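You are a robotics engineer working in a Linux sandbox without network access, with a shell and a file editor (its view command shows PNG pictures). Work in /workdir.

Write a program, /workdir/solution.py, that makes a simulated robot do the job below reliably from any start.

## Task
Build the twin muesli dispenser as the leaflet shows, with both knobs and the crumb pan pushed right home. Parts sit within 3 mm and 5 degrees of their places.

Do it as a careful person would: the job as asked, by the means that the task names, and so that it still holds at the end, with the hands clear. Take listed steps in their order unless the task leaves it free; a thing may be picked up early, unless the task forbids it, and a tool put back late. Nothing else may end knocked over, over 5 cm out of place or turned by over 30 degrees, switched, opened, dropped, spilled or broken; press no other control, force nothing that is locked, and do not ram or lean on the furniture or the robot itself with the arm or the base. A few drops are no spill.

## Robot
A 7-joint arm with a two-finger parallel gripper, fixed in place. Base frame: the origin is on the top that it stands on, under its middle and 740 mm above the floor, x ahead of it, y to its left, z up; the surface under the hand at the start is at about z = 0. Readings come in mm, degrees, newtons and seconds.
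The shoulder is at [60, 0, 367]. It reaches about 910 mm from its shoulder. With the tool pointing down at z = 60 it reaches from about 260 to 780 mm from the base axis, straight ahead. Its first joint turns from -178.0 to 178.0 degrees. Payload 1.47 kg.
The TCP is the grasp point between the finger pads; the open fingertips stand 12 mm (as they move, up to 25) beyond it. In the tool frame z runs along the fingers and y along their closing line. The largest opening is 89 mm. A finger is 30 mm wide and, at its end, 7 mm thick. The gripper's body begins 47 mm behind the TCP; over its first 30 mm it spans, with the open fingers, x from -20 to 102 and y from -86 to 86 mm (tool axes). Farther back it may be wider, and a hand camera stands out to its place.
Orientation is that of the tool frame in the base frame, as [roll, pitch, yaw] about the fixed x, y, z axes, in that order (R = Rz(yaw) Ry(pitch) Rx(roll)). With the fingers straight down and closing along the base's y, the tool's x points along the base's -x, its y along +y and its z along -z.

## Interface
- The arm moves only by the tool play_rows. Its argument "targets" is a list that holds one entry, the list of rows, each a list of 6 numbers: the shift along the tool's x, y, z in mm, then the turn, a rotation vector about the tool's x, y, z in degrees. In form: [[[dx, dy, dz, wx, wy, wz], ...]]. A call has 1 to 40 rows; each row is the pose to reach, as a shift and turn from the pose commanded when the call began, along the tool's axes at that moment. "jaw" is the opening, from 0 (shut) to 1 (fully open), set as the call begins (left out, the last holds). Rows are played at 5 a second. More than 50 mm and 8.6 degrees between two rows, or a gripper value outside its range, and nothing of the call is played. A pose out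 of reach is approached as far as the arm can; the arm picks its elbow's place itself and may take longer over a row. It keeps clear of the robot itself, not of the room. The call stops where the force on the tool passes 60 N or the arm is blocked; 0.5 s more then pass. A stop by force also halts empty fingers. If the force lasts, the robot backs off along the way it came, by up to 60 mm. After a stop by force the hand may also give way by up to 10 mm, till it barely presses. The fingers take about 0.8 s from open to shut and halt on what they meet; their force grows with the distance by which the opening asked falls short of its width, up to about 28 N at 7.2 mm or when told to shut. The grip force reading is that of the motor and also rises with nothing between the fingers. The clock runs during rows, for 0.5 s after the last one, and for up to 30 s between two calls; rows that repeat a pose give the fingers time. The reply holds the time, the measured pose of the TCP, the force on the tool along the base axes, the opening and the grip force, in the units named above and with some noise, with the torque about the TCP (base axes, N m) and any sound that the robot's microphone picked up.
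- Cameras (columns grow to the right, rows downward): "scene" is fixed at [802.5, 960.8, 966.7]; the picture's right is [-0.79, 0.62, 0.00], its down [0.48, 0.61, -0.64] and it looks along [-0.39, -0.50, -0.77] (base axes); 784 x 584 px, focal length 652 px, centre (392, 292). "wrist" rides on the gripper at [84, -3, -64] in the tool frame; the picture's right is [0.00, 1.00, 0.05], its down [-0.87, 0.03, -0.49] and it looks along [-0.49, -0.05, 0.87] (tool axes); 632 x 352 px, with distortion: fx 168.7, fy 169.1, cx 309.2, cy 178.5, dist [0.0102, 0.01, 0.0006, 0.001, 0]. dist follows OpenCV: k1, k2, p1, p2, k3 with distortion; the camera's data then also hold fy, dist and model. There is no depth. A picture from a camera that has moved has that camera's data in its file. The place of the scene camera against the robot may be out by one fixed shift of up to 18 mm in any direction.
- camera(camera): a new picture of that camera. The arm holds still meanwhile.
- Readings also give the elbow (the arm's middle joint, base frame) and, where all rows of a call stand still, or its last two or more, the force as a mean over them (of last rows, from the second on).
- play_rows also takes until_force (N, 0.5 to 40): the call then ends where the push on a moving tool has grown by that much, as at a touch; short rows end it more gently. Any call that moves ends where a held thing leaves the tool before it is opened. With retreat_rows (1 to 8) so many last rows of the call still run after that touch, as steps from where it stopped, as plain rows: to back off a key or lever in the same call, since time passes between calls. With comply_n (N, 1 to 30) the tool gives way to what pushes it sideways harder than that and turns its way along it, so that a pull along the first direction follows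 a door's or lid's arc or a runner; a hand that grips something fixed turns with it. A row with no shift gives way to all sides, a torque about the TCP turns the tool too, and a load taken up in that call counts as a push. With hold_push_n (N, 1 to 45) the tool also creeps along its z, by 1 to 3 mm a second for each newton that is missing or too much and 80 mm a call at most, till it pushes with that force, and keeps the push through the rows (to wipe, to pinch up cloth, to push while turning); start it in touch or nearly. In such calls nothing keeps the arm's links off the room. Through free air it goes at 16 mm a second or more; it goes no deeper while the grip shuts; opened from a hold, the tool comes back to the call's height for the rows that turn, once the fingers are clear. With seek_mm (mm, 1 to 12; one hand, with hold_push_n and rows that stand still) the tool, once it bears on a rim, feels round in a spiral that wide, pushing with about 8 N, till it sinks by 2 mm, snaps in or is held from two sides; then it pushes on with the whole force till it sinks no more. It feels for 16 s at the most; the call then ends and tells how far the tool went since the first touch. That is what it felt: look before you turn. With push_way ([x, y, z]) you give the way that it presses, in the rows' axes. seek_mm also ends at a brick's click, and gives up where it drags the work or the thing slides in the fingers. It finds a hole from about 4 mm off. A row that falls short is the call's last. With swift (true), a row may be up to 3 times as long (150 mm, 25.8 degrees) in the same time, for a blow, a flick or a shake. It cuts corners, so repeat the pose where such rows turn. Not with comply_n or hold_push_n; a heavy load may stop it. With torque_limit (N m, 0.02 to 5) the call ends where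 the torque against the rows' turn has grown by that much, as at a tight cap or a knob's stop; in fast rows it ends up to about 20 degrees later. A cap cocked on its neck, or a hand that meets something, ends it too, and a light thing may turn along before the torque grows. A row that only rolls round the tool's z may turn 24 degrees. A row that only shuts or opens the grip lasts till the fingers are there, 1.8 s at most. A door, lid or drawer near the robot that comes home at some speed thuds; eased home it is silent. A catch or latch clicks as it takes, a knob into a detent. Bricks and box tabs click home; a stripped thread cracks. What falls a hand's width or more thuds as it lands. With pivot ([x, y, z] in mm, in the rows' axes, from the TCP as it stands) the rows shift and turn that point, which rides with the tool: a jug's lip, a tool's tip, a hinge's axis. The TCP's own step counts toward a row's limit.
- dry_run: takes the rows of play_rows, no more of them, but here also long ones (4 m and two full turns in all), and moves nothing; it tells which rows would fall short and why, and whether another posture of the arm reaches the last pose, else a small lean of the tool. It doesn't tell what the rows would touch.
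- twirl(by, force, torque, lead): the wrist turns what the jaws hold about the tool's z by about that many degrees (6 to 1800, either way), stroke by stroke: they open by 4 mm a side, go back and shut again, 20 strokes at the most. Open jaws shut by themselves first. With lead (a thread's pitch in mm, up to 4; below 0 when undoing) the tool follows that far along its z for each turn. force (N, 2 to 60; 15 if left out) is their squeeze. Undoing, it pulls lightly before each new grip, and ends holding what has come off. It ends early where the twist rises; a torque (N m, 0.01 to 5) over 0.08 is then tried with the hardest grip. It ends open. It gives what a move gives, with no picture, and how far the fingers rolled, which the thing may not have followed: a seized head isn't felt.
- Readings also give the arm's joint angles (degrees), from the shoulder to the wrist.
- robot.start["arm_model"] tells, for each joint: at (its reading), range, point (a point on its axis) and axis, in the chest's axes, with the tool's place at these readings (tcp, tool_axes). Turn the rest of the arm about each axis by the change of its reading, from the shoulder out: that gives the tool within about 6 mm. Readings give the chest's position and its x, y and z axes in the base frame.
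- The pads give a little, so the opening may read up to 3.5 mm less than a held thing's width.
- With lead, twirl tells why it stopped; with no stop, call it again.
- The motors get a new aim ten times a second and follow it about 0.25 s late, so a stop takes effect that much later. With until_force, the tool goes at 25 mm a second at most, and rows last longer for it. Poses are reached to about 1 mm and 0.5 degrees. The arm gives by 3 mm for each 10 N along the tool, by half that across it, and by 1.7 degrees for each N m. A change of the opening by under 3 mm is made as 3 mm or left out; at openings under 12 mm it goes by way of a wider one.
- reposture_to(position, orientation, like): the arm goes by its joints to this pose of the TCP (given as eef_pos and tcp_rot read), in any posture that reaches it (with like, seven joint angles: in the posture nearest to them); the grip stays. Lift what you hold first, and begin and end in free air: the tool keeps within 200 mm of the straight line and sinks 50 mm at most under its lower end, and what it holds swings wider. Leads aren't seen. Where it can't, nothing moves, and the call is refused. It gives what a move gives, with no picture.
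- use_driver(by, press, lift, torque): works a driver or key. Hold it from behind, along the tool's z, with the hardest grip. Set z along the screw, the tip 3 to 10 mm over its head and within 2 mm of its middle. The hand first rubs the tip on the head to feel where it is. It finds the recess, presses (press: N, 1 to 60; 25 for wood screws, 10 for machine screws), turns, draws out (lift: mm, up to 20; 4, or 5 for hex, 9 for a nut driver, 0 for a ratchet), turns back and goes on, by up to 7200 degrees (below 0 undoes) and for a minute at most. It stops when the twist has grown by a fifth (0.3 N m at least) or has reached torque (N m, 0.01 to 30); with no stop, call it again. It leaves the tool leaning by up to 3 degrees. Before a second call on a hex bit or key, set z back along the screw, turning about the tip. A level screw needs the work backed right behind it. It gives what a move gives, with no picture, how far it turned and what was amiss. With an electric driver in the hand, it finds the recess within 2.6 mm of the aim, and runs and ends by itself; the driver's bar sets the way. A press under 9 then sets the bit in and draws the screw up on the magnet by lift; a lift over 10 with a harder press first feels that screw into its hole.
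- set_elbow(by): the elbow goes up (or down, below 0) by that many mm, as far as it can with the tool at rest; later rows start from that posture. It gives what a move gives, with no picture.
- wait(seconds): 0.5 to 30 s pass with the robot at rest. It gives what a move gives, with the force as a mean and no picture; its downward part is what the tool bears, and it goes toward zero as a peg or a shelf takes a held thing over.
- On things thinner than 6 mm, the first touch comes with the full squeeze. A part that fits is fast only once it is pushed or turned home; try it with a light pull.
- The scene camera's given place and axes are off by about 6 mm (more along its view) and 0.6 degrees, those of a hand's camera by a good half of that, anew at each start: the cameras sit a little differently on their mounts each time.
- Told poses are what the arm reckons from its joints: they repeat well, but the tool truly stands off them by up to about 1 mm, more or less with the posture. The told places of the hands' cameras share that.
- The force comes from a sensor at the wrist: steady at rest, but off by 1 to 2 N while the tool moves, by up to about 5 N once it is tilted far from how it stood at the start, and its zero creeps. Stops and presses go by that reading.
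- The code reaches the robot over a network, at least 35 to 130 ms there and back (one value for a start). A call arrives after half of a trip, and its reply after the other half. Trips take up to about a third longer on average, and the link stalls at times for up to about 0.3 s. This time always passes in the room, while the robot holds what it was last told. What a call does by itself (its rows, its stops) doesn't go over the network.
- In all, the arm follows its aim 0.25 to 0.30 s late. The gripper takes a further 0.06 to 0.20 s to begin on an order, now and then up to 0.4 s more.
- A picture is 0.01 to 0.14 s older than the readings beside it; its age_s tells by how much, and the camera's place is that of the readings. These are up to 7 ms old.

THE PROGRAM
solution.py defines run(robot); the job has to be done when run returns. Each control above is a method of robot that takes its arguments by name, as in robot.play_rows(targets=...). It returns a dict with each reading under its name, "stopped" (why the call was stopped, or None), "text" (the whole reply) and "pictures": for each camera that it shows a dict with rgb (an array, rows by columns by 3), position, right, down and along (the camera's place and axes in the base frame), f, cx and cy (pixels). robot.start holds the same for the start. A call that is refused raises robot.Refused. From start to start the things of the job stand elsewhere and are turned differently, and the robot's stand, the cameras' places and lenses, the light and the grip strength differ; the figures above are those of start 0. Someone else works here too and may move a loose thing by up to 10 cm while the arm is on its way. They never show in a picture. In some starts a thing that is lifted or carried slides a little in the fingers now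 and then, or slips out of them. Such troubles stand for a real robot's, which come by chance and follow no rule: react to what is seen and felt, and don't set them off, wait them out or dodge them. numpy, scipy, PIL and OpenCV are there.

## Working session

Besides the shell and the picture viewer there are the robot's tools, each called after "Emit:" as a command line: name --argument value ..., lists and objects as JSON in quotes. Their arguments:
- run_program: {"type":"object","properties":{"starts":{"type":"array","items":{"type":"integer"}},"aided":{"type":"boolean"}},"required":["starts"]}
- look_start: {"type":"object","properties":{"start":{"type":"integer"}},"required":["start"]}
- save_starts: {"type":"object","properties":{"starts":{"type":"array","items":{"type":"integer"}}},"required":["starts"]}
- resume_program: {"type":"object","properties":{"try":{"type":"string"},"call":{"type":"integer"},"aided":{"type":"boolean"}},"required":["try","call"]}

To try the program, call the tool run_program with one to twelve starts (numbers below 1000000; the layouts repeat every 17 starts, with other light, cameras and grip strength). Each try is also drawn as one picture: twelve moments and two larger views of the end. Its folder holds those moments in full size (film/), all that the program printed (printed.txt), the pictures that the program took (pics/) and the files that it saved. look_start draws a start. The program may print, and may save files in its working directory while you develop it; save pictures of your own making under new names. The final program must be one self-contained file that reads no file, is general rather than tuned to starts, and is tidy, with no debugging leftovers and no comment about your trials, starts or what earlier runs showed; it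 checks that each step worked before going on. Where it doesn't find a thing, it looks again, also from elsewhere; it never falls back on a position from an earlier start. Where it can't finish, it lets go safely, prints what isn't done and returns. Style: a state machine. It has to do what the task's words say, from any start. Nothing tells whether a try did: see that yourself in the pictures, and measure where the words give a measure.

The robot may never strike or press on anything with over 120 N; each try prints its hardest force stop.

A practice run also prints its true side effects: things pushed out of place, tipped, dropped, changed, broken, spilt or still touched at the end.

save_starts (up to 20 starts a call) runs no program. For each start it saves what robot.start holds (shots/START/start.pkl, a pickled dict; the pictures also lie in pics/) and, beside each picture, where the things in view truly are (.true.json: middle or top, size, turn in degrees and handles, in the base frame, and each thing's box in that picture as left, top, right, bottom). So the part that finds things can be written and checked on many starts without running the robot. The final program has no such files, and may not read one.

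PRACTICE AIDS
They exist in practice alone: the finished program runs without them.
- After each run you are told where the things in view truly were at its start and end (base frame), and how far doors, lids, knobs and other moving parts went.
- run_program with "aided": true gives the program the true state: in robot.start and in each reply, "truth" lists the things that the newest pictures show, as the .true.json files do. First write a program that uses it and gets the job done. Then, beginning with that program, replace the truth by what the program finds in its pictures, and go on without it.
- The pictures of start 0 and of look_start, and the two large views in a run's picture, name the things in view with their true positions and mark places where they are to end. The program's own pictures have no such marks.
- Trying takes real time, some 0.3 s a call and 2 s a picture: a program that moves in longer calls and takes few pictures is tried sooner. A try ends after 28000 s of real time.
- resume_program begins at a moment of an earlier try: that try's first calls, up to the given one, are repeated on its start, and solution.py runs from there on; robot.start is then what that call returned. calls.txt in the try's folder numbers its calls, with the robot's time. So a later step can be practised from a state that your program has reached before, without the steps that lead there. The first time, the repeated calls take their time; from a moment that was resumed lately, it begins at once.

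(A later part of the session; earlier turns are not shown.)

```bash
cd /workdir; cat src/50_plan.py src/25_robot.py
```

```text
# --------------------------------------------------------------------------
# Planning grasps and paths
# --------------------------------------------------------------------------

UP = np.array([0.0, 0.0, 1.0])
OVER_ALL = 180  # above this height, the hand passes over any loose thing
HIGH = 340  # and from this one it looks over the table
STAND_OFF = 55  # from here the hand takes its last look at a part

# How the hand comes to a part and leaves it.  `back` leads the empty hand away,
# `legs` the loaded one; `empty` and `loaded` are the (pose, joints) at their free ends.
Visit = namedtuple("Visit", "cost contact opening back legs empty loaded")
Plan = namedtuple("Plan", "cost part goal width take hold pick put")


def cost_of(plan):
    return plan.cost if plan else 1000.0


def lean(pose):
    """The tool's angle from straight down."""
    return np.degrees(np.arccos(np.clip(-pose[2, 2], -1, 1)))


def hand_room(body, poses, points):
    """The least distance, up to 10 mm, between the points and the hand at these poses."""
    room = 10.0
    for pose in poses:
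        local = carry(inverse(pose), points)
        local = local[((local > body.corners.min(0) - room) & (local < body.corners.max(0) + room)).all(1)]
        near = sum(((local > solid.min(0) - room) & (local < solid.max(0) + room)).all(1)
                   for solid in body.solids)
        room = body.distance(local[near > 0]).min(initial=room)
        if room < 0:
            break
    return room


def to_segment(points, a, b):
    share = np.clip(np.sum((points - a) * (b - a), -1) / length(b - a) ** 2, 0, 1)
    return length(points - a - share[..., None] * (b - a))


class Planner:
    """Plans among a fixed set of obstacles."""

    PEDESTAL_SKIN = PEDESTAL.body.skin(10)

    def __init__(self, arm, things, table):
        self.chain, self.lens, self.things, self.table = arm.chain, arm.lens, things, table
        self.points = np.vstack([self.PEDESTAL_SKIN] + [thing.world(thing.shape.skin) for thing in things])
        self.tree = cKDTree(self.points, balanced_tree=False)

    def hand_room(self, poses, gap):
        body = hand_body(round(gap), self.lens)
        lowest = min(carry(pose, body.corners)[:, 2].min() for pose in poses)
        near = self.points[length(self.points - poses[0][:3, 3]) < 380]
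        return min(lowest - self.table + 1.5, hand_room(body, poses, near))

    def room(self, points, limit):
        """The least distance, up to the limit, from the points to any obstacle."""
        points = points.reshape(-1, 3)
        return min(limit, self.tree.query(points, distance_upper_bound=limit)[0].min(),
                   points[:, 2].min() - self.table)

    def arm_room(self, joints, riders):
        """The room around the limbs in these postures, and between them and what rides on the tool."""
        limbs, shoulder = self.chain.limbs(joints), self.chain.shoulder
        rooms = [self.room(np.linspace(a, b, 7), radius + 40) - radius for a, b, radius in limbs]
        riders = self.riding(joints, thinned(riders, 200))
        rooms.append(to_segment(riders, shoulder * (1, 1, 0), shoulder).min() - 55)
        rooms.append(to_segment(riders, shoulder, limbs[0][1][:, None]).min() - 45)
        return min(rooms)

    def riding(self, joints, points):
        tools = self.chain.place(joints)[0]
        return points @ tools[:, :3, :3].swapaxes(1, 2) + tools[:, None, :3, 3]

    def route(self, start, end, gap, load):
        """Postures that lead safely from one to the other; `load` are points that ride on the tool."""
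        riders = np.vstack([hand_skin(round(gap), self.lens), load])

        def room(joints):
            points = self.riding(joints, riders)
            return min(self.room(points, 40), self.arm_room(joints, riders),
                       30 + points[..., 2].min() - lowest)

        lowest = min(self.table + OVER_ALL, self.riding(np.array([start, end]), riders)[..., 2].min() - 10)
        at_ends = room(np.array([start, end]))
        best, enough = (min(4, at_ends - 3), None), min(28, at_ends - 3)
        for stops in self.detours(start, end):
            stops = [start, *stops, end]
            least = min(room(np.linspace(a, b, int(np.abs(b - a) @ (4, 4, 2, 3, 1, 2, 1) / 11) + 2))
                        for a, b in zip(stops, stops[1:]))
            if least > best[0]:
                best = least, stops[1:]
                if least >= enough:
                    break
        return best[1]

    def detours(self, start, end):
        """Ever higher stops between two postures."""
        yield []
        for height in (260, 340, 420, 500, 580):
            stops = []
            for joints in (start, end):
                pose = self.chain.place(joints)[0]
                radius = np.clip(length((pose[:3, 3] - self.chain.shoulder)[:2]), 320, 600)
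                pose[:3, 3] = self.chain.around(self.chain.bearing(pose[:3, 3]), radius,
                                                max(height, pose[2, 3]))[:3, 3]
                raised, reached = self.chain.solve(pose, joints)
                if reached:
                    stops.append(raised)
                    yield [raised]
            yield stops
        for arch in ((-5, 0, 115, 0, 70), (-5, 0, 95, 0, 90), (5, 0, 65, 0, 110)):
            stops = [np.array([joints[0], *arch, joints[6]]) for joints in (start, end)]
            yield from ([stops[0]], [stops[1]], stops)

    def posture(self, contact, paths, gap):
        """The best posture at `contact` that can follow all the paths: its cost, and where each ends."""
        best, riders = (np.inf, None), hand_skin(round(gap), self.lens)
        for joints in self.chain.postures(contact):
            cost, ends, passed = self.chain.strain(joints), [], [joints]
            for path, least in paths:
                postures = self.chain.follow(path, joints) if cost < best[0] else []
                if len(postures) < least:
                    break
                cost += 3 * (len(path) - len(postures))
                ends.append((path[len(postures) - 1], postures[-1]))
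                passed += postures
            else:
                room = self.arm_room(np.array(passed), riders)
                cost += 0.06 * max(0, 30 - room) ** 2
                if room > 5 and cost < best[0]:
                    best = cost, ends
        return best

    @staticmethod
    def way_out(contact, legs, rise):
        """Poses that lead from a contact along some legs and then up, and how many of them are a must."""
        path = [contact]
        for leg in legs:
            path += between(path[-1], shift(*leg) @ path[-1], 14)
        return path[1:] + between(path[-1], shift(z=rise) @ path[-1], 28), len(path)

    def lift(self, part):
        """The legs along which a part comes clear: straight up, or else out from under something."""
        skin = part.world(thinned(part.shape.skin, 300))
        near = [thing for thing in [PEDESTAL, *self.things]
                if length((thing.middle - part.middle)[:2]) < thing.body.radius + part.body.radius + 100]
        options = [np.array([30 * UP])] + [np.array([rise * UP, turn(z=heading(part.pose) + angle)[:3, 0] * reach])
                                           for reach in (25, 60, 120) for rise in (12, 0.5) for angle in range(0, 360, 45)]
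        for legs in options:
            points = np.vstack([skin + pose[:3, 3] for pose in self.way_out(SAME, [*legs, 150 * UP], 1)[0]])
            if all(thing.body.distance(thing.local(points)).min() > -2.5 for thing in near):
                return legs
        return options[0]

    def visit(self, part, grasp, width, legs):
        """How to take or leave the part where it is.  With it, the hand moves along the legs."""
        contact = part.pose @ grasp
        if not self.chain.postures(contact):
            return None
        loaded = self.way_out(contact, legs, max(45, OVER_ALL + self.table - part.foot - legs[:, 2].sum()))
        room = self.hand_room([contact] + loaded[0], width)
        if room < 1.5:
            return None
        options, skin = [], part.world(part.shape.skin)
        for (spare, cost), back in itertools.product(((20, 0), (13, 3), (7, 10), (30, 5)), (-contact[:3, 2], UP)):
            opening, back = min(width + spare, WIDEST), back * STAND_OFF
            empty = self.way_out(contact, [back], max(30, OVER_ALL + 20 + self.table - contact[2, 3] - back[2]))
            poses = [contact] + empty[0]
            if hand_room(hand_body(round(opening), self.lens), poses[:5], skin) > 2.5:
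                least = min(room, self.hand_room(poses, opening))
                if least > 1.5:
                    options.append((cost + max(0, 7 - least) ** 2, opening, back, empty))
                if least >= min(room, 7):
                    break
        for cost, opening, back, empty in sorted(options, key=lambda option: option[0]):
            strain, ends = self.posture(contact, (empty, loaded), opening)
            if ends:
                return Visit(cost + strain, contact, opening, back, legs, *ends)
        return None

    @staticmethod
    def grasps(part, skews):
        """Each way to grip the part as it lies: (cost, width, tool pose to take it, to hold it).

        The poses are in the part's frame.  They differ where the pads come at it
        askew, so that it turns square to them as it is lifted.
        """
        found = {}
        for grip, twin, angle, flip, skew in itertools.product(
                part.shape.grips, part.shape.twins, range(-180, 180, 15), (SAME, HALF_TURN), skews):
            frame, width = part.at(twin).frame(grip.frame) @ turn(y=angle) @ flip, grip.width * part.size
            if lean(part.pose @ frame) < 65:
                for rank, bite in enumerate(grip.bites):
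                    depth = shift(z=bite * part.size - fingertip(width))
                    take = frame @ turn(x=skew) @ depth
                    found[tuple(take.round(2).flat)] = grip.cost + 8 * rank + 2 * abs(skew), width, take, frame @ depth
        return found.values()

    def transfer(self, part, goals, legs, shunned, skews=(0,)):
        """The best plan that takes the part to one of the goals, avoiding the shunned tool poses."""
        def unease(pose):
            repeats = sum(max(apart(pose, other)) < 5 for other in shunned)
            return (lean(pose) / 11) ** 2 + 15 * max(0, -pose[2, 0]) + 40 * repeats

        def visit(pose, grasp, width, way):
            key = tuple((pose @ grasp).round(2).flat)
            if key not in visits:
                visits[key] = self.visit(part.at(pose), grasp, width, way)
            return visits[key]

        options, visits, best, lift = [], {}, None, self.lift(part)
        for cost, width, take, hold in self.grasps(part, skews):
            cost += unease(part.pose @ take)
            for goal in goals:
                if lean(goal @ hold) < 80:
                    blind = 30 * max(0, -(goal @ hold)[:2, 0] @ unit(legs[0])[:2])
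                    options.append((cost + unease(goal @ hold) + blind, goal, width, take, hold))
        for cost, goal, width, take, hold in sorted(options, key=lambda option: option[0]):
            if cost + 3 >= cost_of(best):
                break
            pick = visit(part.pose, take, width, lift)
            put = cost + cost_of(pick) < cost_of(best) and visit(goal, hold, width, legs)
            if cost + cost_of(pick) + cost_of(put) < cost_of(best):
                best = Plan(cost + pick.cost + put.cost, part, goal, width, take, hold, pick, put)
        return best

    def push(self, point, stroke):
        """How the shut fingertips can come to a point and push it on by a level stroke."""
        way, options = unit(stroke), []
        for side, tilt, roll in itertools.product((0, -20, 20, -40, 40), (10, 20, 30, 45, 60), (0, 90, 180, 270)):
            tool = turn(z=np.degrees(np.arctan2(way[1], way[0])) + side) @ turn(y=-tilt) @ DOWN @ turn(z=roll)
            corners = carry(tool, np.vstack(finger_solids(0)))
            foremost = corners[corners @ way > (corners @ way).max() - 0.1].mean(0)
            if foremost @ tool[:3, 2] > fingertip(0) - 5:
                options.append((abs(side) + tilt / 2, shift(*point - foremost) @ tool))
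        best = None
        for cost, contact in sorted(options, key=lambda option: option[0]):
            ahead = between(contact, shift(*stroke) @ contact, 14)
            empty = self.way_out(contact, [-15 * way], max(60, OVER_ALL + 20 + self.table - contact[2, 3]))
            room = self.hand_room(ahead + [contact] + empty[0], 0) if cost < cost_of(best) else 0
            if room > 3:
                strain, ends = self.posture(contact, (empty, (ahead, len(ahead))), 0)
                cost += strain + max(0, 9 - room) ** 2
                if cost < cost_of(best):
                    best = Visit(cost, contact, 0, -15 * way, [stroke], *ends)
        return best

    def lookouts(self, subject, count, joints):
        """(Pose, joints) for close looks at a thing from different sides."""
        options, chosen, point = [], [], subject.middle
        others = [thing for thing in self.things if thing is not subject and not thing.shape.clear]
        for side, distance, roll in itertools.product(range(0, 360, 30), (170, 250), (0, 90, -90, 180)):
            sight = shift(*point) @ turn(z=side) @ turn(y=33) @ shift(z=distance) @ DOWN
            pose = sight @ turn(z=roll) @ turn(y=18) @ shift(*np.negative(self.lens))
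            if (self.room(carry(pose, hand_skin(round(WIDEST), self.lens)), 40) > 35
                    and not any(thing.hides(point[None] + 25 * UP, sight[:3, 3]) for thing in others)):
                cost, ends = self.posture(pose, [([pose], 1)], WIDEST)
                if ends:
                    options.append((cost + distance / 4, side, ends[0]))
        while options and len(chosen) < count:
            _, side, end = min(options, key=lambda option: (
                option[0] + np.abs(option[2][1] - joints).max() / 15
                + sum(max(0, 100 - abs(wrap(option[1] - other))) for other, _ in chosen)))
            chosen.append((side, end))
            joints = end[1]
        return [end for _, end in chosen]


class Strategy:
    """Decides which part is moved next, and where to."""

    EASY = 45

    def __init__(self, arm, world):
        self.arm, self.world = arm, world
        self.shunned = []  # tool poses at which something went wrong
        self.cleared = []  # poses of parts that will stay within reach

    def planner(self, without=None, things=None):
        things = [thing for thing in things or self.world.things if thing is not without]
        return Planner(self.arm, things, self.world.table)

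    def fitting(self, part, step, planner):
        return planner.transfer(part, self.world.goals(step), self.world.legs(step), self.shunned)

    def at_its_turn(self, part, step):
        """A planner for the time when all else up to this kind of part is fitted."""
        last = max(k for k, other in enumerate(STEPS) if other.part == part.name)
        fitted = [Thing(other.part, self.world.seat(other), part.size)
                  for other in STEPS[:last + 1] if other is not step]
        gone = {thing.name for thing in fitted} - {part.name}
        return self.planner(part, fitted + [thing for thing in self.world.things if thing.name not in gone])

    def parking(self, part, step):
        """A plan that sets the part down where it can be gripped well for its step."""
        now, later, best = self.planner(part), self.at_its_turn(part, step), None
        spots = self.world.free_spots(part)
        room = np.minimum(cKDTree(now.points[:, :2]).query(spots[:, :2])[0] - part.body.radius, 90)
        worth = room - np.abs(length((spots - self.arm.chain.shoulder)[:, :2]) - 430) / 4
        worth[room < 10] = -np.inf
        lying = max(part.shape.rests, key=lambda rest: max(
            rest[2, :3] @ (part.pose @ twin)[2, :3] for twin in part.shape.twins))
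        for _ in range(4):
            if cost_of(best) < 500 or worth.max(initial=-np.inf) == -np.inf:
                break
            spot = spots[worth.argmax()]
            worth[length(spots - spot) < 90] = -np.inf
            goals = []
            for rest in part.shape.rests[:1] + [lying] * (lying is not part.shape.rests[0]):
                for pose in resting_turns(part, rest, 45):
                    parked = part.at(shift(*spot) @ pose)
                    if cost_of(self.fitting(parked, step, later)) < 1.5 * self.EASY:
                        goals += [parked.pose @ twin for twin in part.shape.twins]
            best = now.transfer(part, goals, self.world.legs(None), self.shunned, (0, -15, 15))
        return best

    def next_move(self, steps):
        """The next plan with its step; without one if it only moves a part to a better place."""
        for step in steps if "crumb pan" in self.world.seated else []:
            for part in self.world.loose(step.part) if step.part in ("hopper", "lid") else []:
                if step.part != steps[0].part and not any(max(apart(part.pose, pose)) < 12 for pose in self.cleared):
                    self.cleared.append(part.pose)
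                    if cost_of(self.fitting(part, step, self.at_its_turn(part, step))) > 1.5 * self.EASY:
                        plan = self.parking(part, step)
                        if plan:
                            return plan, None

        due, parts = [step for step in steps if step.part == steps[0].part], self.world.loose(steps[0].part)
        if not parts:
            return None, None
        plans = [[self.fitting(part, step, planner) for step in due]
                 for part, planner in zip(parts, map(self.planner, parts))]
        pairings = [[(plans[k][j], due[j]) for k, j in zip(order, range(len(due)))]
                    for order in itertools.permutations(range(len(parts)))]
        pairing = min(pairings, key=lambda pairs: sum(cost_of(plan) for plan, _ in pairs))
        plan, step = min(pairing, key=lambda pair: cost_of(pair[0]))
        if plan:
            return plan, step

        # Nothing fits as it lies: move such a part, or else a neighbour that is in the way.
        movable = [(part, step) for step in steps for part in self.world.loose(step.part)
                   if any(length(part.middle - other.middle) < 200 for other in parts)]
        plans = (self.parking(part, step) for part, step in dict(movable).items())
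        return next(filter(None, plans), None), None
# --------------------------------------------------------------------------
# The robot's own shape and kinematics
# --------------------------------------------------------------------------

WIDEST = 88.8


def fingertip(gap):
    """How far the fingertips stand beyond the TCP at this opening."""
    return np.sqrt(55**2 - (gap / 2 - 8.95) ** 2) - 30.04


def finger_solids(gap):
    tip, half, solids = fingertip(gap), gap / 2, []
    for side in (-1, 1):
        for half_x, start, end, inner, outer in ((16, 41, 0, 0.9, 6.9), (8, 48, 8, 6.9, 13.9)):
            plate = loft(*[oblong(half_x, (start - end) / 2, side * (half + y), 4) for y in (inner, outer)])
            solids.append(plate[:, [0, 2, 1]] + (0, 0, tip - (start + end) / 2))
    return solids


@functools.lru_cache(maxsize=None)
def hand_body(gap, lens=None):
    """The gripper, with room to spare except on the fingers; with `lens`, its fittings too."""
    tip, half, solids = fingertip(gap), gap / 2, finger_solids(gap)
    out, back = np.interp(gap, (0, 44, 89), (54, 75, 88)), np.interp(gap, (0, 44, 89), (-41, -52, -72))
    links = [(13, -76), (half + 3, tip - 42), (half + 17, tip - 39), (half + 35, tip - 57),
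             (out, back + 7), (out, back - 12), (44, -100)]
    solids += [np.array([(x, side * y, z) for y, z in links for x in (-16.5, 16.5)]) for side in (-1, 1)]
    solids += [loft(oblong(28, 42, -46), oblong(39, 54, -95), oblong(39, 54, -155)),
               loft(circle(44, -155, 8), oblong(20, 56, -160), oblong(20, 56, -185), circle(46, -290, 8))]
    if lens:
        solids += [box(-62, -28, -19, 19, -130, -77), box(-12, 31, -18, 18, -42, 8) + lens,
                   loft(box(-5, 15, -10, 10, -42, -20) + lens, box(30, 42, -10, 10, -135, -110))]
    return Body(solids)


@functools.lru_cache(maxsize=None)
def hand_skin(gap, lens):
    return hand_body(gap, lens).skin(18)


def rod(a, b, radius):
    ball = unit(np.array([p for p in itertools.product((-1.0, 0, 1), repeat=3) if any(p)])) * radius
    return loft(ball + a, ball + b)


PEDESTAL = Thing("pedestal", SAME, body=Body(
    [box(-140, 147, -134, 213, 65, 101), loft(circle(34, 100, 8), circle(34, 900, 8)) + (-100, 170, 0)]))


class Chain:
    """The arm's kinematics.  Its methods take any number of postures at once."""

    def __init__(self, start):
        model, chest = start["arm_model"], placed(start["chest position"], start["chest axes"])
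        self.zero, self.tool = np.array(model["at"]), chest @ placed(model["tcp"], model["tool_axes"])
        self.low, self.high = np.transpose(model["range"]) + [[5], [-5]]
        self.points = carry(chest, model["point"])
        self.axes = unit(np.array(model["axis"]) @ chest[:3, :3].T)
        self.crossers = np.array([np.cross(np.eye(3), axis) for axis in self.axes])
        self.shoulder = self.points[0]

    def place(self, joints):
        """The tool's pose, and a point on each joint's axis with that axis."""
        angles = np.radians(joints - self.zero)[..., None, None]
        links = np.tile(np.eye(4), joints.shape + (1, 1))
        links[..., :3, :3] += (np.sin(angles) * self.crossers
                               + (1 - np.cos(angles)) * (self.crossers @ self.crossers))
        links[..., :3, 3] = self.points - (links[..., :3, :3] @ self.points[..., None])[..., 0]
        for k in range(1, 7):
            links[..., k, :, :] = links[..., k - 1, :, :] @ links[..., k, :, :]
        points = (links[..., :3, :3] @ self.points[..., None])[..., 0] + links[..., :3, 3]
        return links[..., 6, :, :] @ self.tool, points, (links[..., :3, :3] @ self.axes[..., None])[..., 0]

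    def solve(self, pose, joints, rounds=25):
        """The postures next to `joints` that reach the pose, and which of them do."""
        for _ in range(rounds):
            tool, points, axes = self.place(joints)
            twist = Rotation.from_matrix(pose[:3, :3] @ tool[..., :3, :3].swapaxes(-1, -2)).as_rotvec()
            error = np.concatenate([(pose[:3, 3] - tool[..., :3, 3]) / 300, twist], -1)
            reached = length(error) < 2e-3
            if reached.all():
                break
            slopes = np.concatenate([np.cross(axes, tool[..., None, :3, 3] - points) / 300, axes], -1)
            step = slopes @ np.linalg.solve(slopes.swapaxes(-1, -2) @ slopes + 1e-3 * np.eye(6),
                                            error[..., None])
            step = np.degrees(step[..., 0])
            joints = joints + step / np.maximum(1, np.abs(step).max(-1, keepdims=True) / 25)
            joints[..., 6] = wrap(joints[..., 6])
            joints[..., :6] = np.clip(joints[..., :6], self.low[:6], self.high[:6])
        return joints, reached & (joints[..., 6] > self.low[6]) & (joints[..., 6] < self.high[6])

    def postures(self, pose):
        """The postures that reach a pose, the easiest first."""
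        wrist = carry(pose, (0, 0, -247)) - self.shoulder
        if length(wrist) > 725:
            return []
        bearing = self.bearing(carry(pose, (0, 0, -120)))
        roll = wrap(bearing + 90 - np.degrees(np.arctan2(-pose[1, 1], -pose[0, 1])))
        seeds = [(bearing + swivel, 25, -swivel, 135, flip, bend, wrap(roll - flip)) for swivel in (0, -50, 50)
                 for flip, bend in ((0, 40), (-90, 10), (90, 10), (-160, -15), (160, -15))]
        joints, reached = self.solve(pose, np.array(seeds, float))
        return sorted(joints[reached], key=self.strain)

    def follow(self, poses, joints):
        """The postures along a path, as far as the arm can follow it smoothly."""
        postures = []
        for pose in poses:
            after, reached = self.solve(pose, joints, 8)
            if not reached or np.abs(after - joints).max() > 20:
                break
            joints = after
            postures.append(joints)
        return postures

    def strain(self, joints):
        """How awkward a posture is: twisted, or close to the end of a joint."""
        room = np.minimum(joints - self.low, self.high - joints) - (0, 0, 0, 25 * (joints[3] < 90), 0, 0, 0)
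        return (np.abs(joints) @ (0, 0, 0.12, 0, 0.06, 0, 0.01) + 15 * (abs(joints[4]) > 100)
                + 0.7 * np.maximum(0, 15 - room).sum())

    def bearing(self, point):
        return np.degrees(np.arctan2(*(point - self.shoulder)[1::-1]))

    def around(self, bearing, radius, height):
        """A level frame at this place, its x pointing away from the shoulder."""
        return shift(*self.shoulder[:2]) @ turn(z=bearing) @ shift(radius, 0, height)

    def limbs(self, joints):
        """The upper arm, the elbow, the forearm and the wrist, each as (one end, the other, radius)."""
        tool, points, axes = self.place(joints)
        shoulder, _, upper, elbow, wrist = np.moveaxis(points, -2, 0)[:5]
        forearm = wrist - 330 * axes[..., 4, :]
        return [(shoulder, upper, 60), (elbow, forearm, 70), (forearm, wrist, 62),
                (wrist, tool[..., :3, 3] - 247 * tool[..., :3, 2], 62)]
```

```bash
cd /workdir; cat x_log.py; cat runs/022_start38/log.txt | cut -c1-220 | head -150
```

```text
# ---- DEV logging
import pickle,re,time
np.set_printoptions(precision=1,suppress=True,linewidth=200)
_print=print; _log=open('log.txt','w',buffering=1)
def print(*a):
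    _print(*a,file=_log)
    if str(a[0])[:1] not in '# ': _print(*a)
LOG=dict(shots=[]); J=[None,'']
NAMES={'crumb pan':'pan','paddle wheel':'wheel','portion knob':'knob','hopper lid':'lid','dispenser stand':'stand','parts rest':'rest','hopper holder':'holder'}
def six(T): return np.r_[T[:3,3],turn_vector(T)]
class Spy:
    def __init__(s,r): s.r=r; s.start=r.start; s.Refused=r.Refused; s.n=0
    def __getattr__(s,k):
        def f(**a):
            j=J[0]
            try: o=getattr(s.r,k)(**a); s.n+=1
            except s.Refused as e: print("    refused",k,e,j.arm.joints.round(),np.round(a.get("like",0))); raise
            if k=='camera':
                w=j.world; arm=j.arm
                LOG['shots'].append(dict(n=s.n,cam=a['camera'],state=J[1],pose=arm.pose,joints=arm.joints,gap=arm.gap,truth=o.get('truth'),hold=j.hold,step=j.step and j.step.label,
                    part=w.things.index(j.part) if j.part in w.things else None,things=[(t.name,t.pose,t.size) for t in w.things],mounts=dict(arm.mounts),seated={k:w.things.index(t) for k,t in w.seated.items()}))
            else:
                extra={x:o[x] for x in o if x not in ('stopped','text','clock','eef_pos','tcp_rot','force','wrist_torque','finger_gap','grip_force','joint angles','elbow','truth','pictures','chest position','chest axes') and 'mean' not in x and 'joints allow' not in x and 'stopped in' not in x and 'played' not in x}
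                if o['stopped'] or extra: print(f'    #{s.n} {k}',(o['stopped'] or '')[:70],extra or '','F',o.get('force'))
            return o
        return f
NOTE=[]
def true_thing(t,size):
    n=NAMES.get(t['name'],t['name'])
    if n not in SHAPES: return None
    R=turn(z=t['yaw'])
    if n=='leaflet': size=t['size'][0]/443
    if n=='hopper' and t['tilt']>45:
        h=t['foot_top_z'][1]-t['foot_top_z'][0]; R=R@(turn(x=-90) if h<98*size else turn(y=90))
    if n=='holder' and t['tilt']>100: R=R@DOWN
    return Thing(n,shift(*t['centre'])@R@shift(*-SHAPES[n].body.middle*size),size)
def judge(w):
    T=[t for x in LOG['shots'][-40:] for t in x['truth'] or [] if 'centre' in t]; o=[]
    for t in w.things:
        d=min([length(t.middle-x['centre']) for x in T if NAMES.get(x['name'],x['name'])==t.name]+[999])
        if d>4 and t.name not in('leaflet','holder') or t.score<.5 and t.shape.grips: o.append(f"{t.name}:{d:.0f}mm|{t.score*100:.0f}")
    return ' '.join(o)+f' missing {w.missing()}'
def f1(v): return ','.join(f'{x:.1f}'.replace('-0.0','0').replace('0.0','0') if abs(x)<9.9 else f'{x:.0f}' for x in v)
def spy_state(name):
    f=getattr(Job,name)
    def g(s):
        J[:]=s,name; t=time.process_time(); a=s.arm; x=''; r=None
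        try: r=f(s); return r
        finally:
            if name=='choose' and s.plan and r==State.APPROACH: x=f"== {s.step.label if s.step else 'park '+s.part.name} cost {s.plan.cost:.0f} w{s.plan.width:.0f} lean {lean(s.plan.pick.contact):.0f},{lean(s.plan.put.contact):.0f}"
            if name=='search': x=judge(s.world)
            if name=='grasp': x=f"gap {a.gap}"
            if name=='insert' and s.hold is not None: x=f"off {f1(((a.pose@inverse(s.hold))-s.goal)[:3,3]@s.world.stand.pose[:3,:3])}"
            print(f"#{a.robot.n} {name}>{r and r.name[:4]} {x} "+' '.join(NOTE)+(f" cpu{time.process_time()-t:.0f}" if time.process_time()-t>6 else '')); NOTE.clear()
            if name in('check','recover','survey','search'): LOG['start']=a.robot.start; pickle.dump(LOG,open('log.pkl','wb'))
    setattr(Job,name,g)
def spy_fit(name):
    f=getattr(World,name)
    def g(s,*a,**k):
        t=s.stand if 'stand' in name else a[0]; p=s.seat(a[1]) if 'seat' in name else t.pose; m=t.at(p).middle; r=f(s,*a,**k)
        R=J[0].arm.pose[:3,:3] if 'held' in name else s.stand.pose[:3,:3]
        if 'held' in name: t=t.at(s.seen)
        q=min((t.pose@w for w in t.shape.twins),key=lambda q:apart(p,q)[1])
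        d=np.r_[(t.middle-m)@R,turn_vector(q@inverse(p))@R]
        NOTE.append(f"{name[7:] or t.name[:4]}[{f1(d[[0,2,4]] if 'held' in name else d if 'seat' in name else d[[0,1,5]])}|{float(r)*100:.0f}]"); return r
    setattr(World,name,g)
for _s in ('follow','follow_held','follow_stand','follow_seated'): spy_fit(_s)
_creep=Job.creep
def creep(s,end,way,free,*x,**kw):
    a=s.arm; take=a.take; tr=[]; R=s.world.stand.pose[:3,:3]
    def t(*k): take(*k); tr.append(np.r_[(a.pose[:3,3]-end)@R,(a.force-free)@R])
    a.take=t; r='?'
    try: r=_creep(s,end,way,free,*x,**kw); return r
    finally:
        del a.take; LOG.setdefault('creeps',[]).append((a.robot.n,s.step and s.step.label,np.array(tr)))
        if tr: NOTE.append(f"creep({f1([r]) if isinstance(r,float) else r} Fmax {f1(abs(np.array(tr))[:,3:].max(0))})")
Job.creep=creep
for _s in State:
    if hasattr(Job,_s.name.lower()): spy_state(_s.name.lower())
def run(robot):
    try: Job(Spy(robot)).run()
    finally:
        LOG['start']=robot.start; pickle.dump(LOG,open('log.pkl','wb'))
#37 survey>SEAR   cpu6
#63 search>None granola tag:1mm|45 hopper:298mm|37 muesli tag:1mm|43 missing ['leaflet']  cpu100
SEARCH: the arm fell short
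#63 recover>CHOO  
#63 choose>APPR == crumb pan cost 11 w4 lean 0,0 
#67 approach>None  
APPROACH: something has been moved
#67 recover>CHOO  
#67 choose>APPR == crumb pan cost 13 w4 lean 0,0 
#72 approach>None  pan[1.4,-0.5,0.2|6]
APPROACH: the pan is gone
#72 recover>SEAR  
#107 search>CHOO wheel:1mm|39 hopper:2mm|50 knob:51mm|47 granola tag:1mm|10 hopper:298mm|100 missing []  cpu19
#107 choose>APPR == park wheel cost 81 w53 lean 21,15 
#111 approach>None  
APPROACH: something has been moved
#111 recover>CHOO  
#111 choose>APPR == park wheel cost 88 w53 lean 21,15  cpu11
#124 approach>None  whee[0.4,0.2,1.1|57] whee[1.1,0.3,3.3|66] whee[0.9,0.3,2.0|74]
APPROACH: the wheel is not where it was
#126 recover>CHOO  
#126 choose>APPR == park wheel cost 79 w53 lean 21,15  cpu9
#139 approach>GRAS  whee[0,0.1,0.6|64] whee[-0.1,0,0.2|67] whee[-0.4,0.1,-0.1|75]
#142 grasp>CARR gap 54.8 
#148 carry>INSE  held[0.1,-0.4,0.1|40] held[0.1,-0.2,0.1|35]
#162 insert>RELE off 0.7,-0.5,3.8 creep(3.9 Fmax 1.7,0.4,5.5)
#166 release>CHEC  
#168 check>RECO  whee[3.8,3.4,-3.6|71]
#169 recover>CHOO  
#169 choose>FINI   cpu12
Not fitted: crumb pan, muesli tag, granola tag, left chute, right chute, left wheel, right wheel, left knob, right knob, left hopper, right hopper, left lid, right lid
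#170 finish>DONE  
```

```bash
cd /workdir; ls runs/022_start38 runs/022_start38/film; sed -n 36,75p runs/022_start38/calls.txt | cut -c1-260; cat t_hist.py rp.py
```

```text
runs/022_start38:
calls.txt
film
film.png
log.pkl
log.txt
pics
printed.txt
solution.py

runs/022_start38/film:
00_0s.png
01_24s.png
02_43s.png
03_85s.png
04_105s.png
05_120s.png
06_138s.png
07_166s.png
08_205s.png
09_251s.png
10_278s.png
11_315s.png
36 44.5 s camera
37 44.5 s camera
38 77.1 s reposture_to
39 78.8 s reposture_to
40 78.9 s camera
41 81.2 s reposture_to
42 82.5 s reposture_to
43 85.2 s reposture_to
44 85.3 s camera
45 85.4 s camera
46 88.2 s reposture_to
47 89.7 s reposture_to
48 89.8 s camera
49 91.6 s reposture_to
50 93.5 s reposture_to
51 93.5 s camera
52 93.6 s camera
53 99.2 s reposture_to
54 101.4 s reposture_to
55 101.4 s camera
56 103.7 s reposture_to
57 105.5 s reposture_to
58 105.5 s camera
59 105.7 s camera
60 112.2 s reposture_to
61 113.6 s reposture_to
62 113.7 s camera
63 115.4 s reposture_to
64 117.8 s reposture_to
65 120.3 s play_rows
66 120.4 s camera
67 120.5 s camera
68 126.4 s reposture_to
69 128.9 s reposture_to
70 130.8 s play_rows
71 130.8 s camera
72 130.9 s camera
73 135.8 s play_rows
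74 138.2 s reposture_to
75 140.4 s reposture_to
import pickle,sys,glob
L=pickle.load(open(glob.glob(f'runs/*{sys.argv[1]}')[0]+'/log.pkl','rb'))
for key in sys.argv[2:]:
    last=None; out=[]
    for s in L['shots']:
        c=sorted((tuple(t['centre']),t['yaw'],t['tilt']) for t in s['truth'] or [] if key in t['name'])
        if c and not (last and set(c)<=last): out.append(f"{s['n']}{s['state'][:3]}:"+' '.join(f"{list(x[0])},{x[1]},{x[2]}".replace(' ','') for x in c if not last or x not in last)); last=(last or set())|set(c)
    print(key,' | '.join(out))
from tr import *
class Replay:
    def __init__(s,run):
        s.run=run=glob.glob(f'runs/*{run}')[0] if not run.startswith('runs') else run
        s.L=pickle.load(open(f'{run}/log.pkl','rb')); s.r=Fake(); s.r.start=s.L['start']; s.arm=Arm(s.r); s.shots={x['n']:x for x in s.L['shots']}
    def view(s,n):
        x=s.shots[n]; a=s.arm; a.pose,a.joints,a.gap=x['pose'],x['joints'],x['gap']
        s.r.pic=loadpic(sorted(glob.glob(f"{s.run}/pics/*.png"),key=lambda f:int(os.path.basename(f).split('_')[0]))[2+list(s.shots).index(n)]); return a.look(x['cam'])
    def world(s,n):
        x=s.shots[n]; s.arm.mounts.update(x['mounts']); w=World(s.arm.mounts); w.things=[Thing(*t) for t in x['things']]; w.stand=w.things[0] if w.things else None
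        for k,i in x.get('seated',{}).items(): w.seated[k]=w.things[i]
        return w,(w.things[x['part']] if x['part'] is not None else None)
    def truth(s,n,size): return [x for x in (true_thing(t,size) for t in s.shots[n]['truth'] or []) if x]
    def list(s): print(' '.join(f"{n}:{x['state'][:4]}"+('*' if x['cam']=='scene' else '') for n,x in s.shots.items()))
    def show(s,ns,out='v/a.png',cols=2,k=1,over=True):
        ims=[]
        for n in ns:
            w,p=s.world(n); v=s.view(n); ims.append(draw(v,w.things if over else [],w.things,k))
        mont(ims,cols,out,labels=ns)
if __name__=='__main__':
    R=Replay(sys.argv[1])
    if len(sys.argv)>2: R.show([abs(int(a)) for a in sys.argv[2:]],over=int(sys.argv[2])>0)
    else: R.list()
```

```bash
cd /workdir; cut -c1-250 runs/022_start34/log.txt
```

```text
#45 survey>SEAR   cpu8
#61 search>CHOO hopper:1mm|47 missing ['leaflet']  cpu90
#61 choose>APPR == crumb pan cost 10 w4 lean 0,0 
#68 approach>None  pan[-0.4,0,0|69] pan[-4.2,-31,0.8|64]
APPROACH: the pan is not where it was
#69 recover>CHOO  
#69 choose>APPR == crumb pan cost 10 w4 lean 0,0 
#80 approach>GRAS  pan[0,1.2,-0.7|67] pan[0.1,0.1,-0.1|65] pan[0,-0.1,0.1|65]
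#83 grasp>CARR gap 4.0 
#90 carry>INSE  held[0,0.2,0|59] stand[0.2,0.4,0.1|81] held[0,-0.1,-0.1|70] stand[0,0,0|19]
#103 insert>RELE off -0.4,0.7,2.1 creep(1.6 Fmax 0.4,0.6,3.3)
#107 release>PUSH  
#129 push>CHEC  stand[-1.0,-0.3,-0.1|54] creep(2.2 Fmax 0.6,2.5,0.7)
#131 check>CHOO  stand[0.8,0.2,0.1|76] seated[1.1,-1.3,0.5,0.4,0.5,0|52]
#131 choose>APPR == park lid cost 27 w22 lean 30,30  cpu15
#144 approach>GRAS  lid[0.3,-0.2,0.1|84] lid[0.3,-0.4,0.1|90] lid[0.1,-0.3,0|82]
#147 grasp>CARR gap 22.1 
#155 carry>INSE  held[-0.5,1.0,0.4|75] held[-0.2,0.5,0.4|84]
#171 insert>RELE off 0.2,0,-0.1 creep(0 Fmax 0.2,0.6,2.5)
#175 release>CHEC  
#177 check>RECO  lid[-0.4,0,-0.5|80]
#178 recover>CHOO  
#178 choose>APPR == muesli tag cost 1 w4 lean 0,0 
#191 approach>GRAS  mues[-0.6,0,0|62] mues[0.4,-0.3,-0.6|82] mues[0.5,-0.1,0.1|77]
#194 grasp>CARR gap 4.0 
#201 carry>INSE  held[0,-1.0,-0.5|65] stand[0,-0.1,0|77] held[0,-0.4,-0.4|64] stand[-0.1,-0.5,-0.1|80]
#217 insert>RELE off -0.1,0.2,0.4 creep(0.4 Fmax 0.6,0.8,2.7)
#221 release>CHEC  
#223 check>CHOO  stand[0.1,0.4,0.2|77] seated[-0.6,-0.2,0.2,-1.2,0.8,-0.3|56]
#223 choose>APPR == granola tag cost 2 w4 lean 0,0 
#235 approach>GRAS  gran[0,-0.1,0.2|78] gran[-0.1,-0.2,-0.3|85] gran[0.2,0.1,0.2|79]
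#238 grasp>CARR gap 4.0 
#245 carry>INSE  held[0,-0.7,0|70] stand[0,0,-0.1|73] held[0,-1.1,-0.2|76] stand[-0.1,-0.2,0|76]
#260 insert>RELE off 0.6,0.3,-0.1 creep(0 Fmax 0.5,0.5,4.3)
#264 release>CHEC  
#266 check>CHOO  stand[0.2,0.1,-0.1|73] seated[-0.1,0.5,0.7,0.1,0.3,0.1|85]
#266 choose>APPR == left chute cost 2 w57 lean 0,0 
#279 approach>GRAS  chut[-0.2,-0.4,-0.2|81] chut[-0.1,0.1,0|84] chut[0.2,-0.1,0.5|79]
#282 grasp>CARR gap 57.5 
#288 carry>INSE  held[0,0.2,0|70] stand[-0.2,0.2,0.1|78] held[0,0.2,0.1|74] stand[-0.1,0,0|80]
#307 insert>RELE off 0.7,-1.0,0.5 creep(0.4 Fmax 1.1,1.1,5.6)
#311 release>CHEC  
#313 check>CHOO  stand[0.3,-0.1,0|79] seated[0.6,-0.7,-0.2,-0.1,-0.6,0.3|78]
#313 choose>APPR == right chute cost 36 w57 lean 30,30 
#329 approach>GRAS  chut[-0.3,-0.1,0.5|78] chut[-0.2,-0.3,-0.2|82] chut[-0.1,-0.1,0.1|61]
#332 grasp>CARR gap 57.1 
#343 carry>INSE  held[-0.3,0.6,-1.0|55] stand[0.1,0,-0.1|75] held[-0.2,0.4,-0.6|61] stand[-0.6,-1.1,0.1|66]
#362 insert>RELE off 1.5,-0.3,0.5 creep(0.5 Fmax 0.8,0.6,5.4)
#366 release>CHEC  
#368 check>CHOO  stand[0.5,1.3,-0.1|76] seated[0.5,-0.5,-0.4,0.1,0.1,0.3|83]
#368 choose>APPR == left wheel cost 8 w57 lean 0,0 
#381 approach>GRAS  whee[-0.1,0.3,0.1|69] whee[-0.2,0,0|66] whee[0.3,-1.0,0|80]
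#384 grasp>CARR gap 57.1 
#391 carry>INSE  held[0,-0.1,-0.8|75] stand[0.2,-0.1,0|79] held[0,-0.2,-0.5|73] stand[-0.4,-0.3,0|80]
#413 insert>RELE off 0.3,0.1,0.3 creep(0.4 Fmax 0.5,0.7,3.3)
#417 release>CHEC  
#419 check>CHOO  stand[0.3,0,0|80] seated[0.9,0.6,0.8,0.2,1.2,0.1|76]
#419 choose>APPR == right wheel cost 41 w57 lean 15,15 
#432 approach>GRAS  whee[-0.1,-0.1,0.1|74] whee[0.1,-0.3,0|70] whee[0,-0.1,0|74]
#435 grasp>CARR gap 57.1 
#442 carry>INSE  held[0,0.2,0.1|69] stand[-0.1,0,0|77] held[-0.1,-0.3,-0.1|70] stand[-0.3,-0.3,0.1|75]
#464 insert>RELE off 0.5,-0.2,0.5 creep(0.5 Fmax 0.8,0.7,2.7)
#468 release>CHEC  
#470 check>CHOO  stand[0.3,0.1,-0.1|76] seated[0.3,0.1,1.1,-0.2,-0.5,0.7|83]
#470 choose>APPR == left knob cost 22 w32 lean 0,0 
#482 approach>GRAS  knob[0.1,0.3,0|74] knob[-0.2,0,0|77] knob[0,0,0|52]
#485 grasp>CARR gap 32.3 
#492 carry>INSE  held[0,-0.5,-0.8|60] stand[-0.2,0.1,0.1|77] held[0,-0.5,-0.7|59] stand[-0.2,-0.2,0|80]
#514 insert>RELE off 0.6,1.9,0.8 creep(-1.9 Fmax 0.8,2.9,0.5)
#518 release>CHEC  
#520 check>CHOO  stand[0,0.2,0|81] seated[0,-0.1,-0.9,1.1,-0.1,0.1|64]
#520 choose>APPR == right knob cost 22 w32 lean 0,0 
#532 approach>GRAS  knob[0.4,0,0|68] knob[0,-0.5,-0.2|67] knob[0.2,-0.1,-0.1|67]
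#535 grasp>CARR gap 32.3 
#541 carry>INSE  held[0,-0.2,-0.3|54] stand[0.2,0.2,-0.1|79] held[0,-0.1,-0.6|63] stand[-0.4,0,-0.1|80]
#563 insert>RELE off 0.2,1.7,0.8 creep(-1.8 Fmax 0.8,2.7,0.7)
#567 release>CHEC  
#569 check>CHOO  stand[0.2,0.1,0.2|78] seated[-0.3,0.7,-1.5,1.0,0,-0.1|65]
#569 choose>APPR == right hopper cost 10 w3 lean 0,0 
#581 approach>GRAS  hopp[0,-0.1,0|56] hopp[-0.1,0,0|61] hopp[-0.1,-0.1,-0.1|56]
#584 grasp>CARR gap 3.1 
#591 carry>INSE  held[0,-0.3,0|48] stand[0.2,0.2,0|75] held[0,0.4,0|46] stand[0,-0.2,0|73]
#606 insert>RELE off 0.1,-0.2,0.6 creep(0.6 Fmax 0.5,0.3,3.8)
#610 release>CHEC  
#612 check>CHOO  stand[0.2,0.1,0|75] seated[-0.6,-0.3,0.8,0.1,0.1,0.1|55]
#612 choose>APPR == left hopper cost 26 w3 lean 30,30 
#624 approach>GRAS  hopp[0.1,-0.1,0|46] hopp[0.1,-0.1,0|52] hopp[0,0,0|49]
#627 grasp>CARR gap 3.1 
    refused reposture_to it found no way there; nothing moved [ 73.  69. -16.  20.  27.  63. -23.] [ 49.  32.  -8.  68.  13.  66. -86.]
#636 carry>INSE  held[0.3,-0.4,-0.1|56] stand[-0.2,0,0|68] held[0.1,-0.1,0|58] stand[-0.5,0,0|51]
#653 insert>RELE off 0.6,-0.1,0.1 creep(0.1 Fmax 0.4,0.5,2.4)
#657 release>CHEC  
#659 check>CHOO  stand[0.1,0,-0.1|56] seated[0.7,0.1,0.3,0.1,-0.2,0.1|52]
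#659 choose>APPR == right lid cost 1 w22 lean 0,0 
#669 approach>GRAS  lid[0,0,0|86] lid[0,-0.1,0|69] lid[-0.1,-0.2,-0.1|66]
#672 grasp>CARR gap 22.5 
#679 carry>INSE  held[0,-0.1,-0.6|70] stand[0.6,0,-0.1|78] held[0,-0.1,-0.5|72] stand[0.2,0.1,0|75]
#693 insert>RELE off -0.1,0.2,1.1 creep(1.1 Fmax 0.6,0.6,2.9)
#697 release>CHEC  
#699 check>CHOO  stand[-0.3,0,0.1|77] seated[0.2,0.2,0.7,-0.1,0,0.1|74]
#699 choose>APPR == left lid cost 3 w22 lean 0,0 
#709 approach>GRAS  lid[0.2,0,0|80] lid[0.6,0.4,0|67] lid[0,-0.1,0|59]
#712 grasp>CARR gap 22.1 
#719 carry>INSE  held[0,0.3,-0.2|65] stand[0,-0.1,0|75] held[0,-0.4,0.4|62] stand[0,-0.4,-0.2|70]
#732 insert>RELE off -0.3,0.1,1.9 creep(1.9 Fmax 0.6,0.5,2.8)
#736 release>CHEC  
#738 check>CHOO  stand[0.1,0.5,0.2|72] seated[-0.4,0.6,1.1,0,0.1,-0.2|74]
#738 choose>INSP  
the right wheel may have shifted
#746 inspect>FINI  stand[-0.1,-0.1,0|77] seated[1.5,-2.8,1.5,-0.3,0,-0.4|65] seated[-0.4,0.1,0.3,0.5,-0.1,-0.1|74] seated[0,-0.2,0,-0.8,0.9,0.2|84] seated[0.1,0.1,0.1,0.4,-0.3,0|60] seated[0,0.1,-0.3,-0.4,-0.4,-0.9|61] seated[1.2,-0.1,0,-1.5,0.5,0.8|
The dispenser is built.
#747 finish>DONE  
```

```bash
cd /workdir; export OMP_NUM_THREADS=1 OPENBLAS_NUM_THREADS=1; python3 t_hist.py 022_start38 pan knob granola "hopper" wheel stand | cut -c1-1200; python3 rp.py 022_start38
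```

```text
pan 2sur:[451.0,376.0,10.0],75.0,0 | 62sea:[416.0,744.0,10.0],117.0,0
knob 2sur:[390.0,-111.0,14.0],-144.0,90 [479.0,587.0,14.0],-116.0,90 | 62sea:[348.0,926.0,14.0],-79.0,90
granola 2sur:[446.0,541.0,20.0],-121.0,0 | 62sea:[382.0,870.0,1.0],-154.0,90
hopper 2sur:[184.0,693.0,64.0],178.0,0 [395.0,13.0,34.0],-98.0,90 [461.0,126.0,9.0],67.0,0 [490.0,696.0,9.0],12.0,0 | 6sur:[305.0,806.0,4.0],101.0,0 | 8sur:[215.0,9.0,4.0],84.0,0 | 58sea:[399.0,52.0,34.0],-106.0,90 [466.0,143.0,9.0],74.0,0 | 62sea:[278.0,837.0,4.0],121.0,0 [494.0,496.0,34.0],-71.0,90 [506.0,612.0,9.0],109.0,0 [506.0,801.0,9.0],-49.0,0 | 66app:[489.0,431.0,34.0],-111.0,90
wheel 2sur:[217.0,175.0,12.0],90.0,90 [365.0,577.0,12.0],77.0,90 | 62sea:[364.0,579.0,12.0],84.0,90 | 144car:[-25.0,413.0,191.0],-139.0,75 | 145car:[-24.0,413.0,191.0],-139.0,75 | 147car:[-25.0,412.0,36.0],-139.0,75 | 165rel:[-28.0,416.0,12.0],-139.0,90
stand 2sur:[274.0,382.0,58.0],84.0,0
2:surv* 4:surv 6:surv 8:surv 10:surv 12:surv 15:surv 17:surv 19:surv 21:surv 24:surv 26:surv 27:surv* 29:surv 32:surv 34:surv 36:surv 37:surv* 40:sear 44:sear 45:sear* 48:sear 51:sear 52:sear* 55:sear 58:sear 59:sear* 62:sear 66:appr 67:appr* 71:appr 72:appr* 78:sear 80:sear 82:sear 84:sear 87:sear 89:sear 90:sear* 92:sear 94:sear 96:sear 98:sear 99:sear* 102:sear 106:sear 107:sear* 110:appr 111:appr* 115:appr 116:appr* 118:appr 124:appr 130:appr 131:appr* 133:appr 139:appr 144:carr 145:carr* 147:carr 148:carr* 165:rele 167:chec 168:chec*
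```

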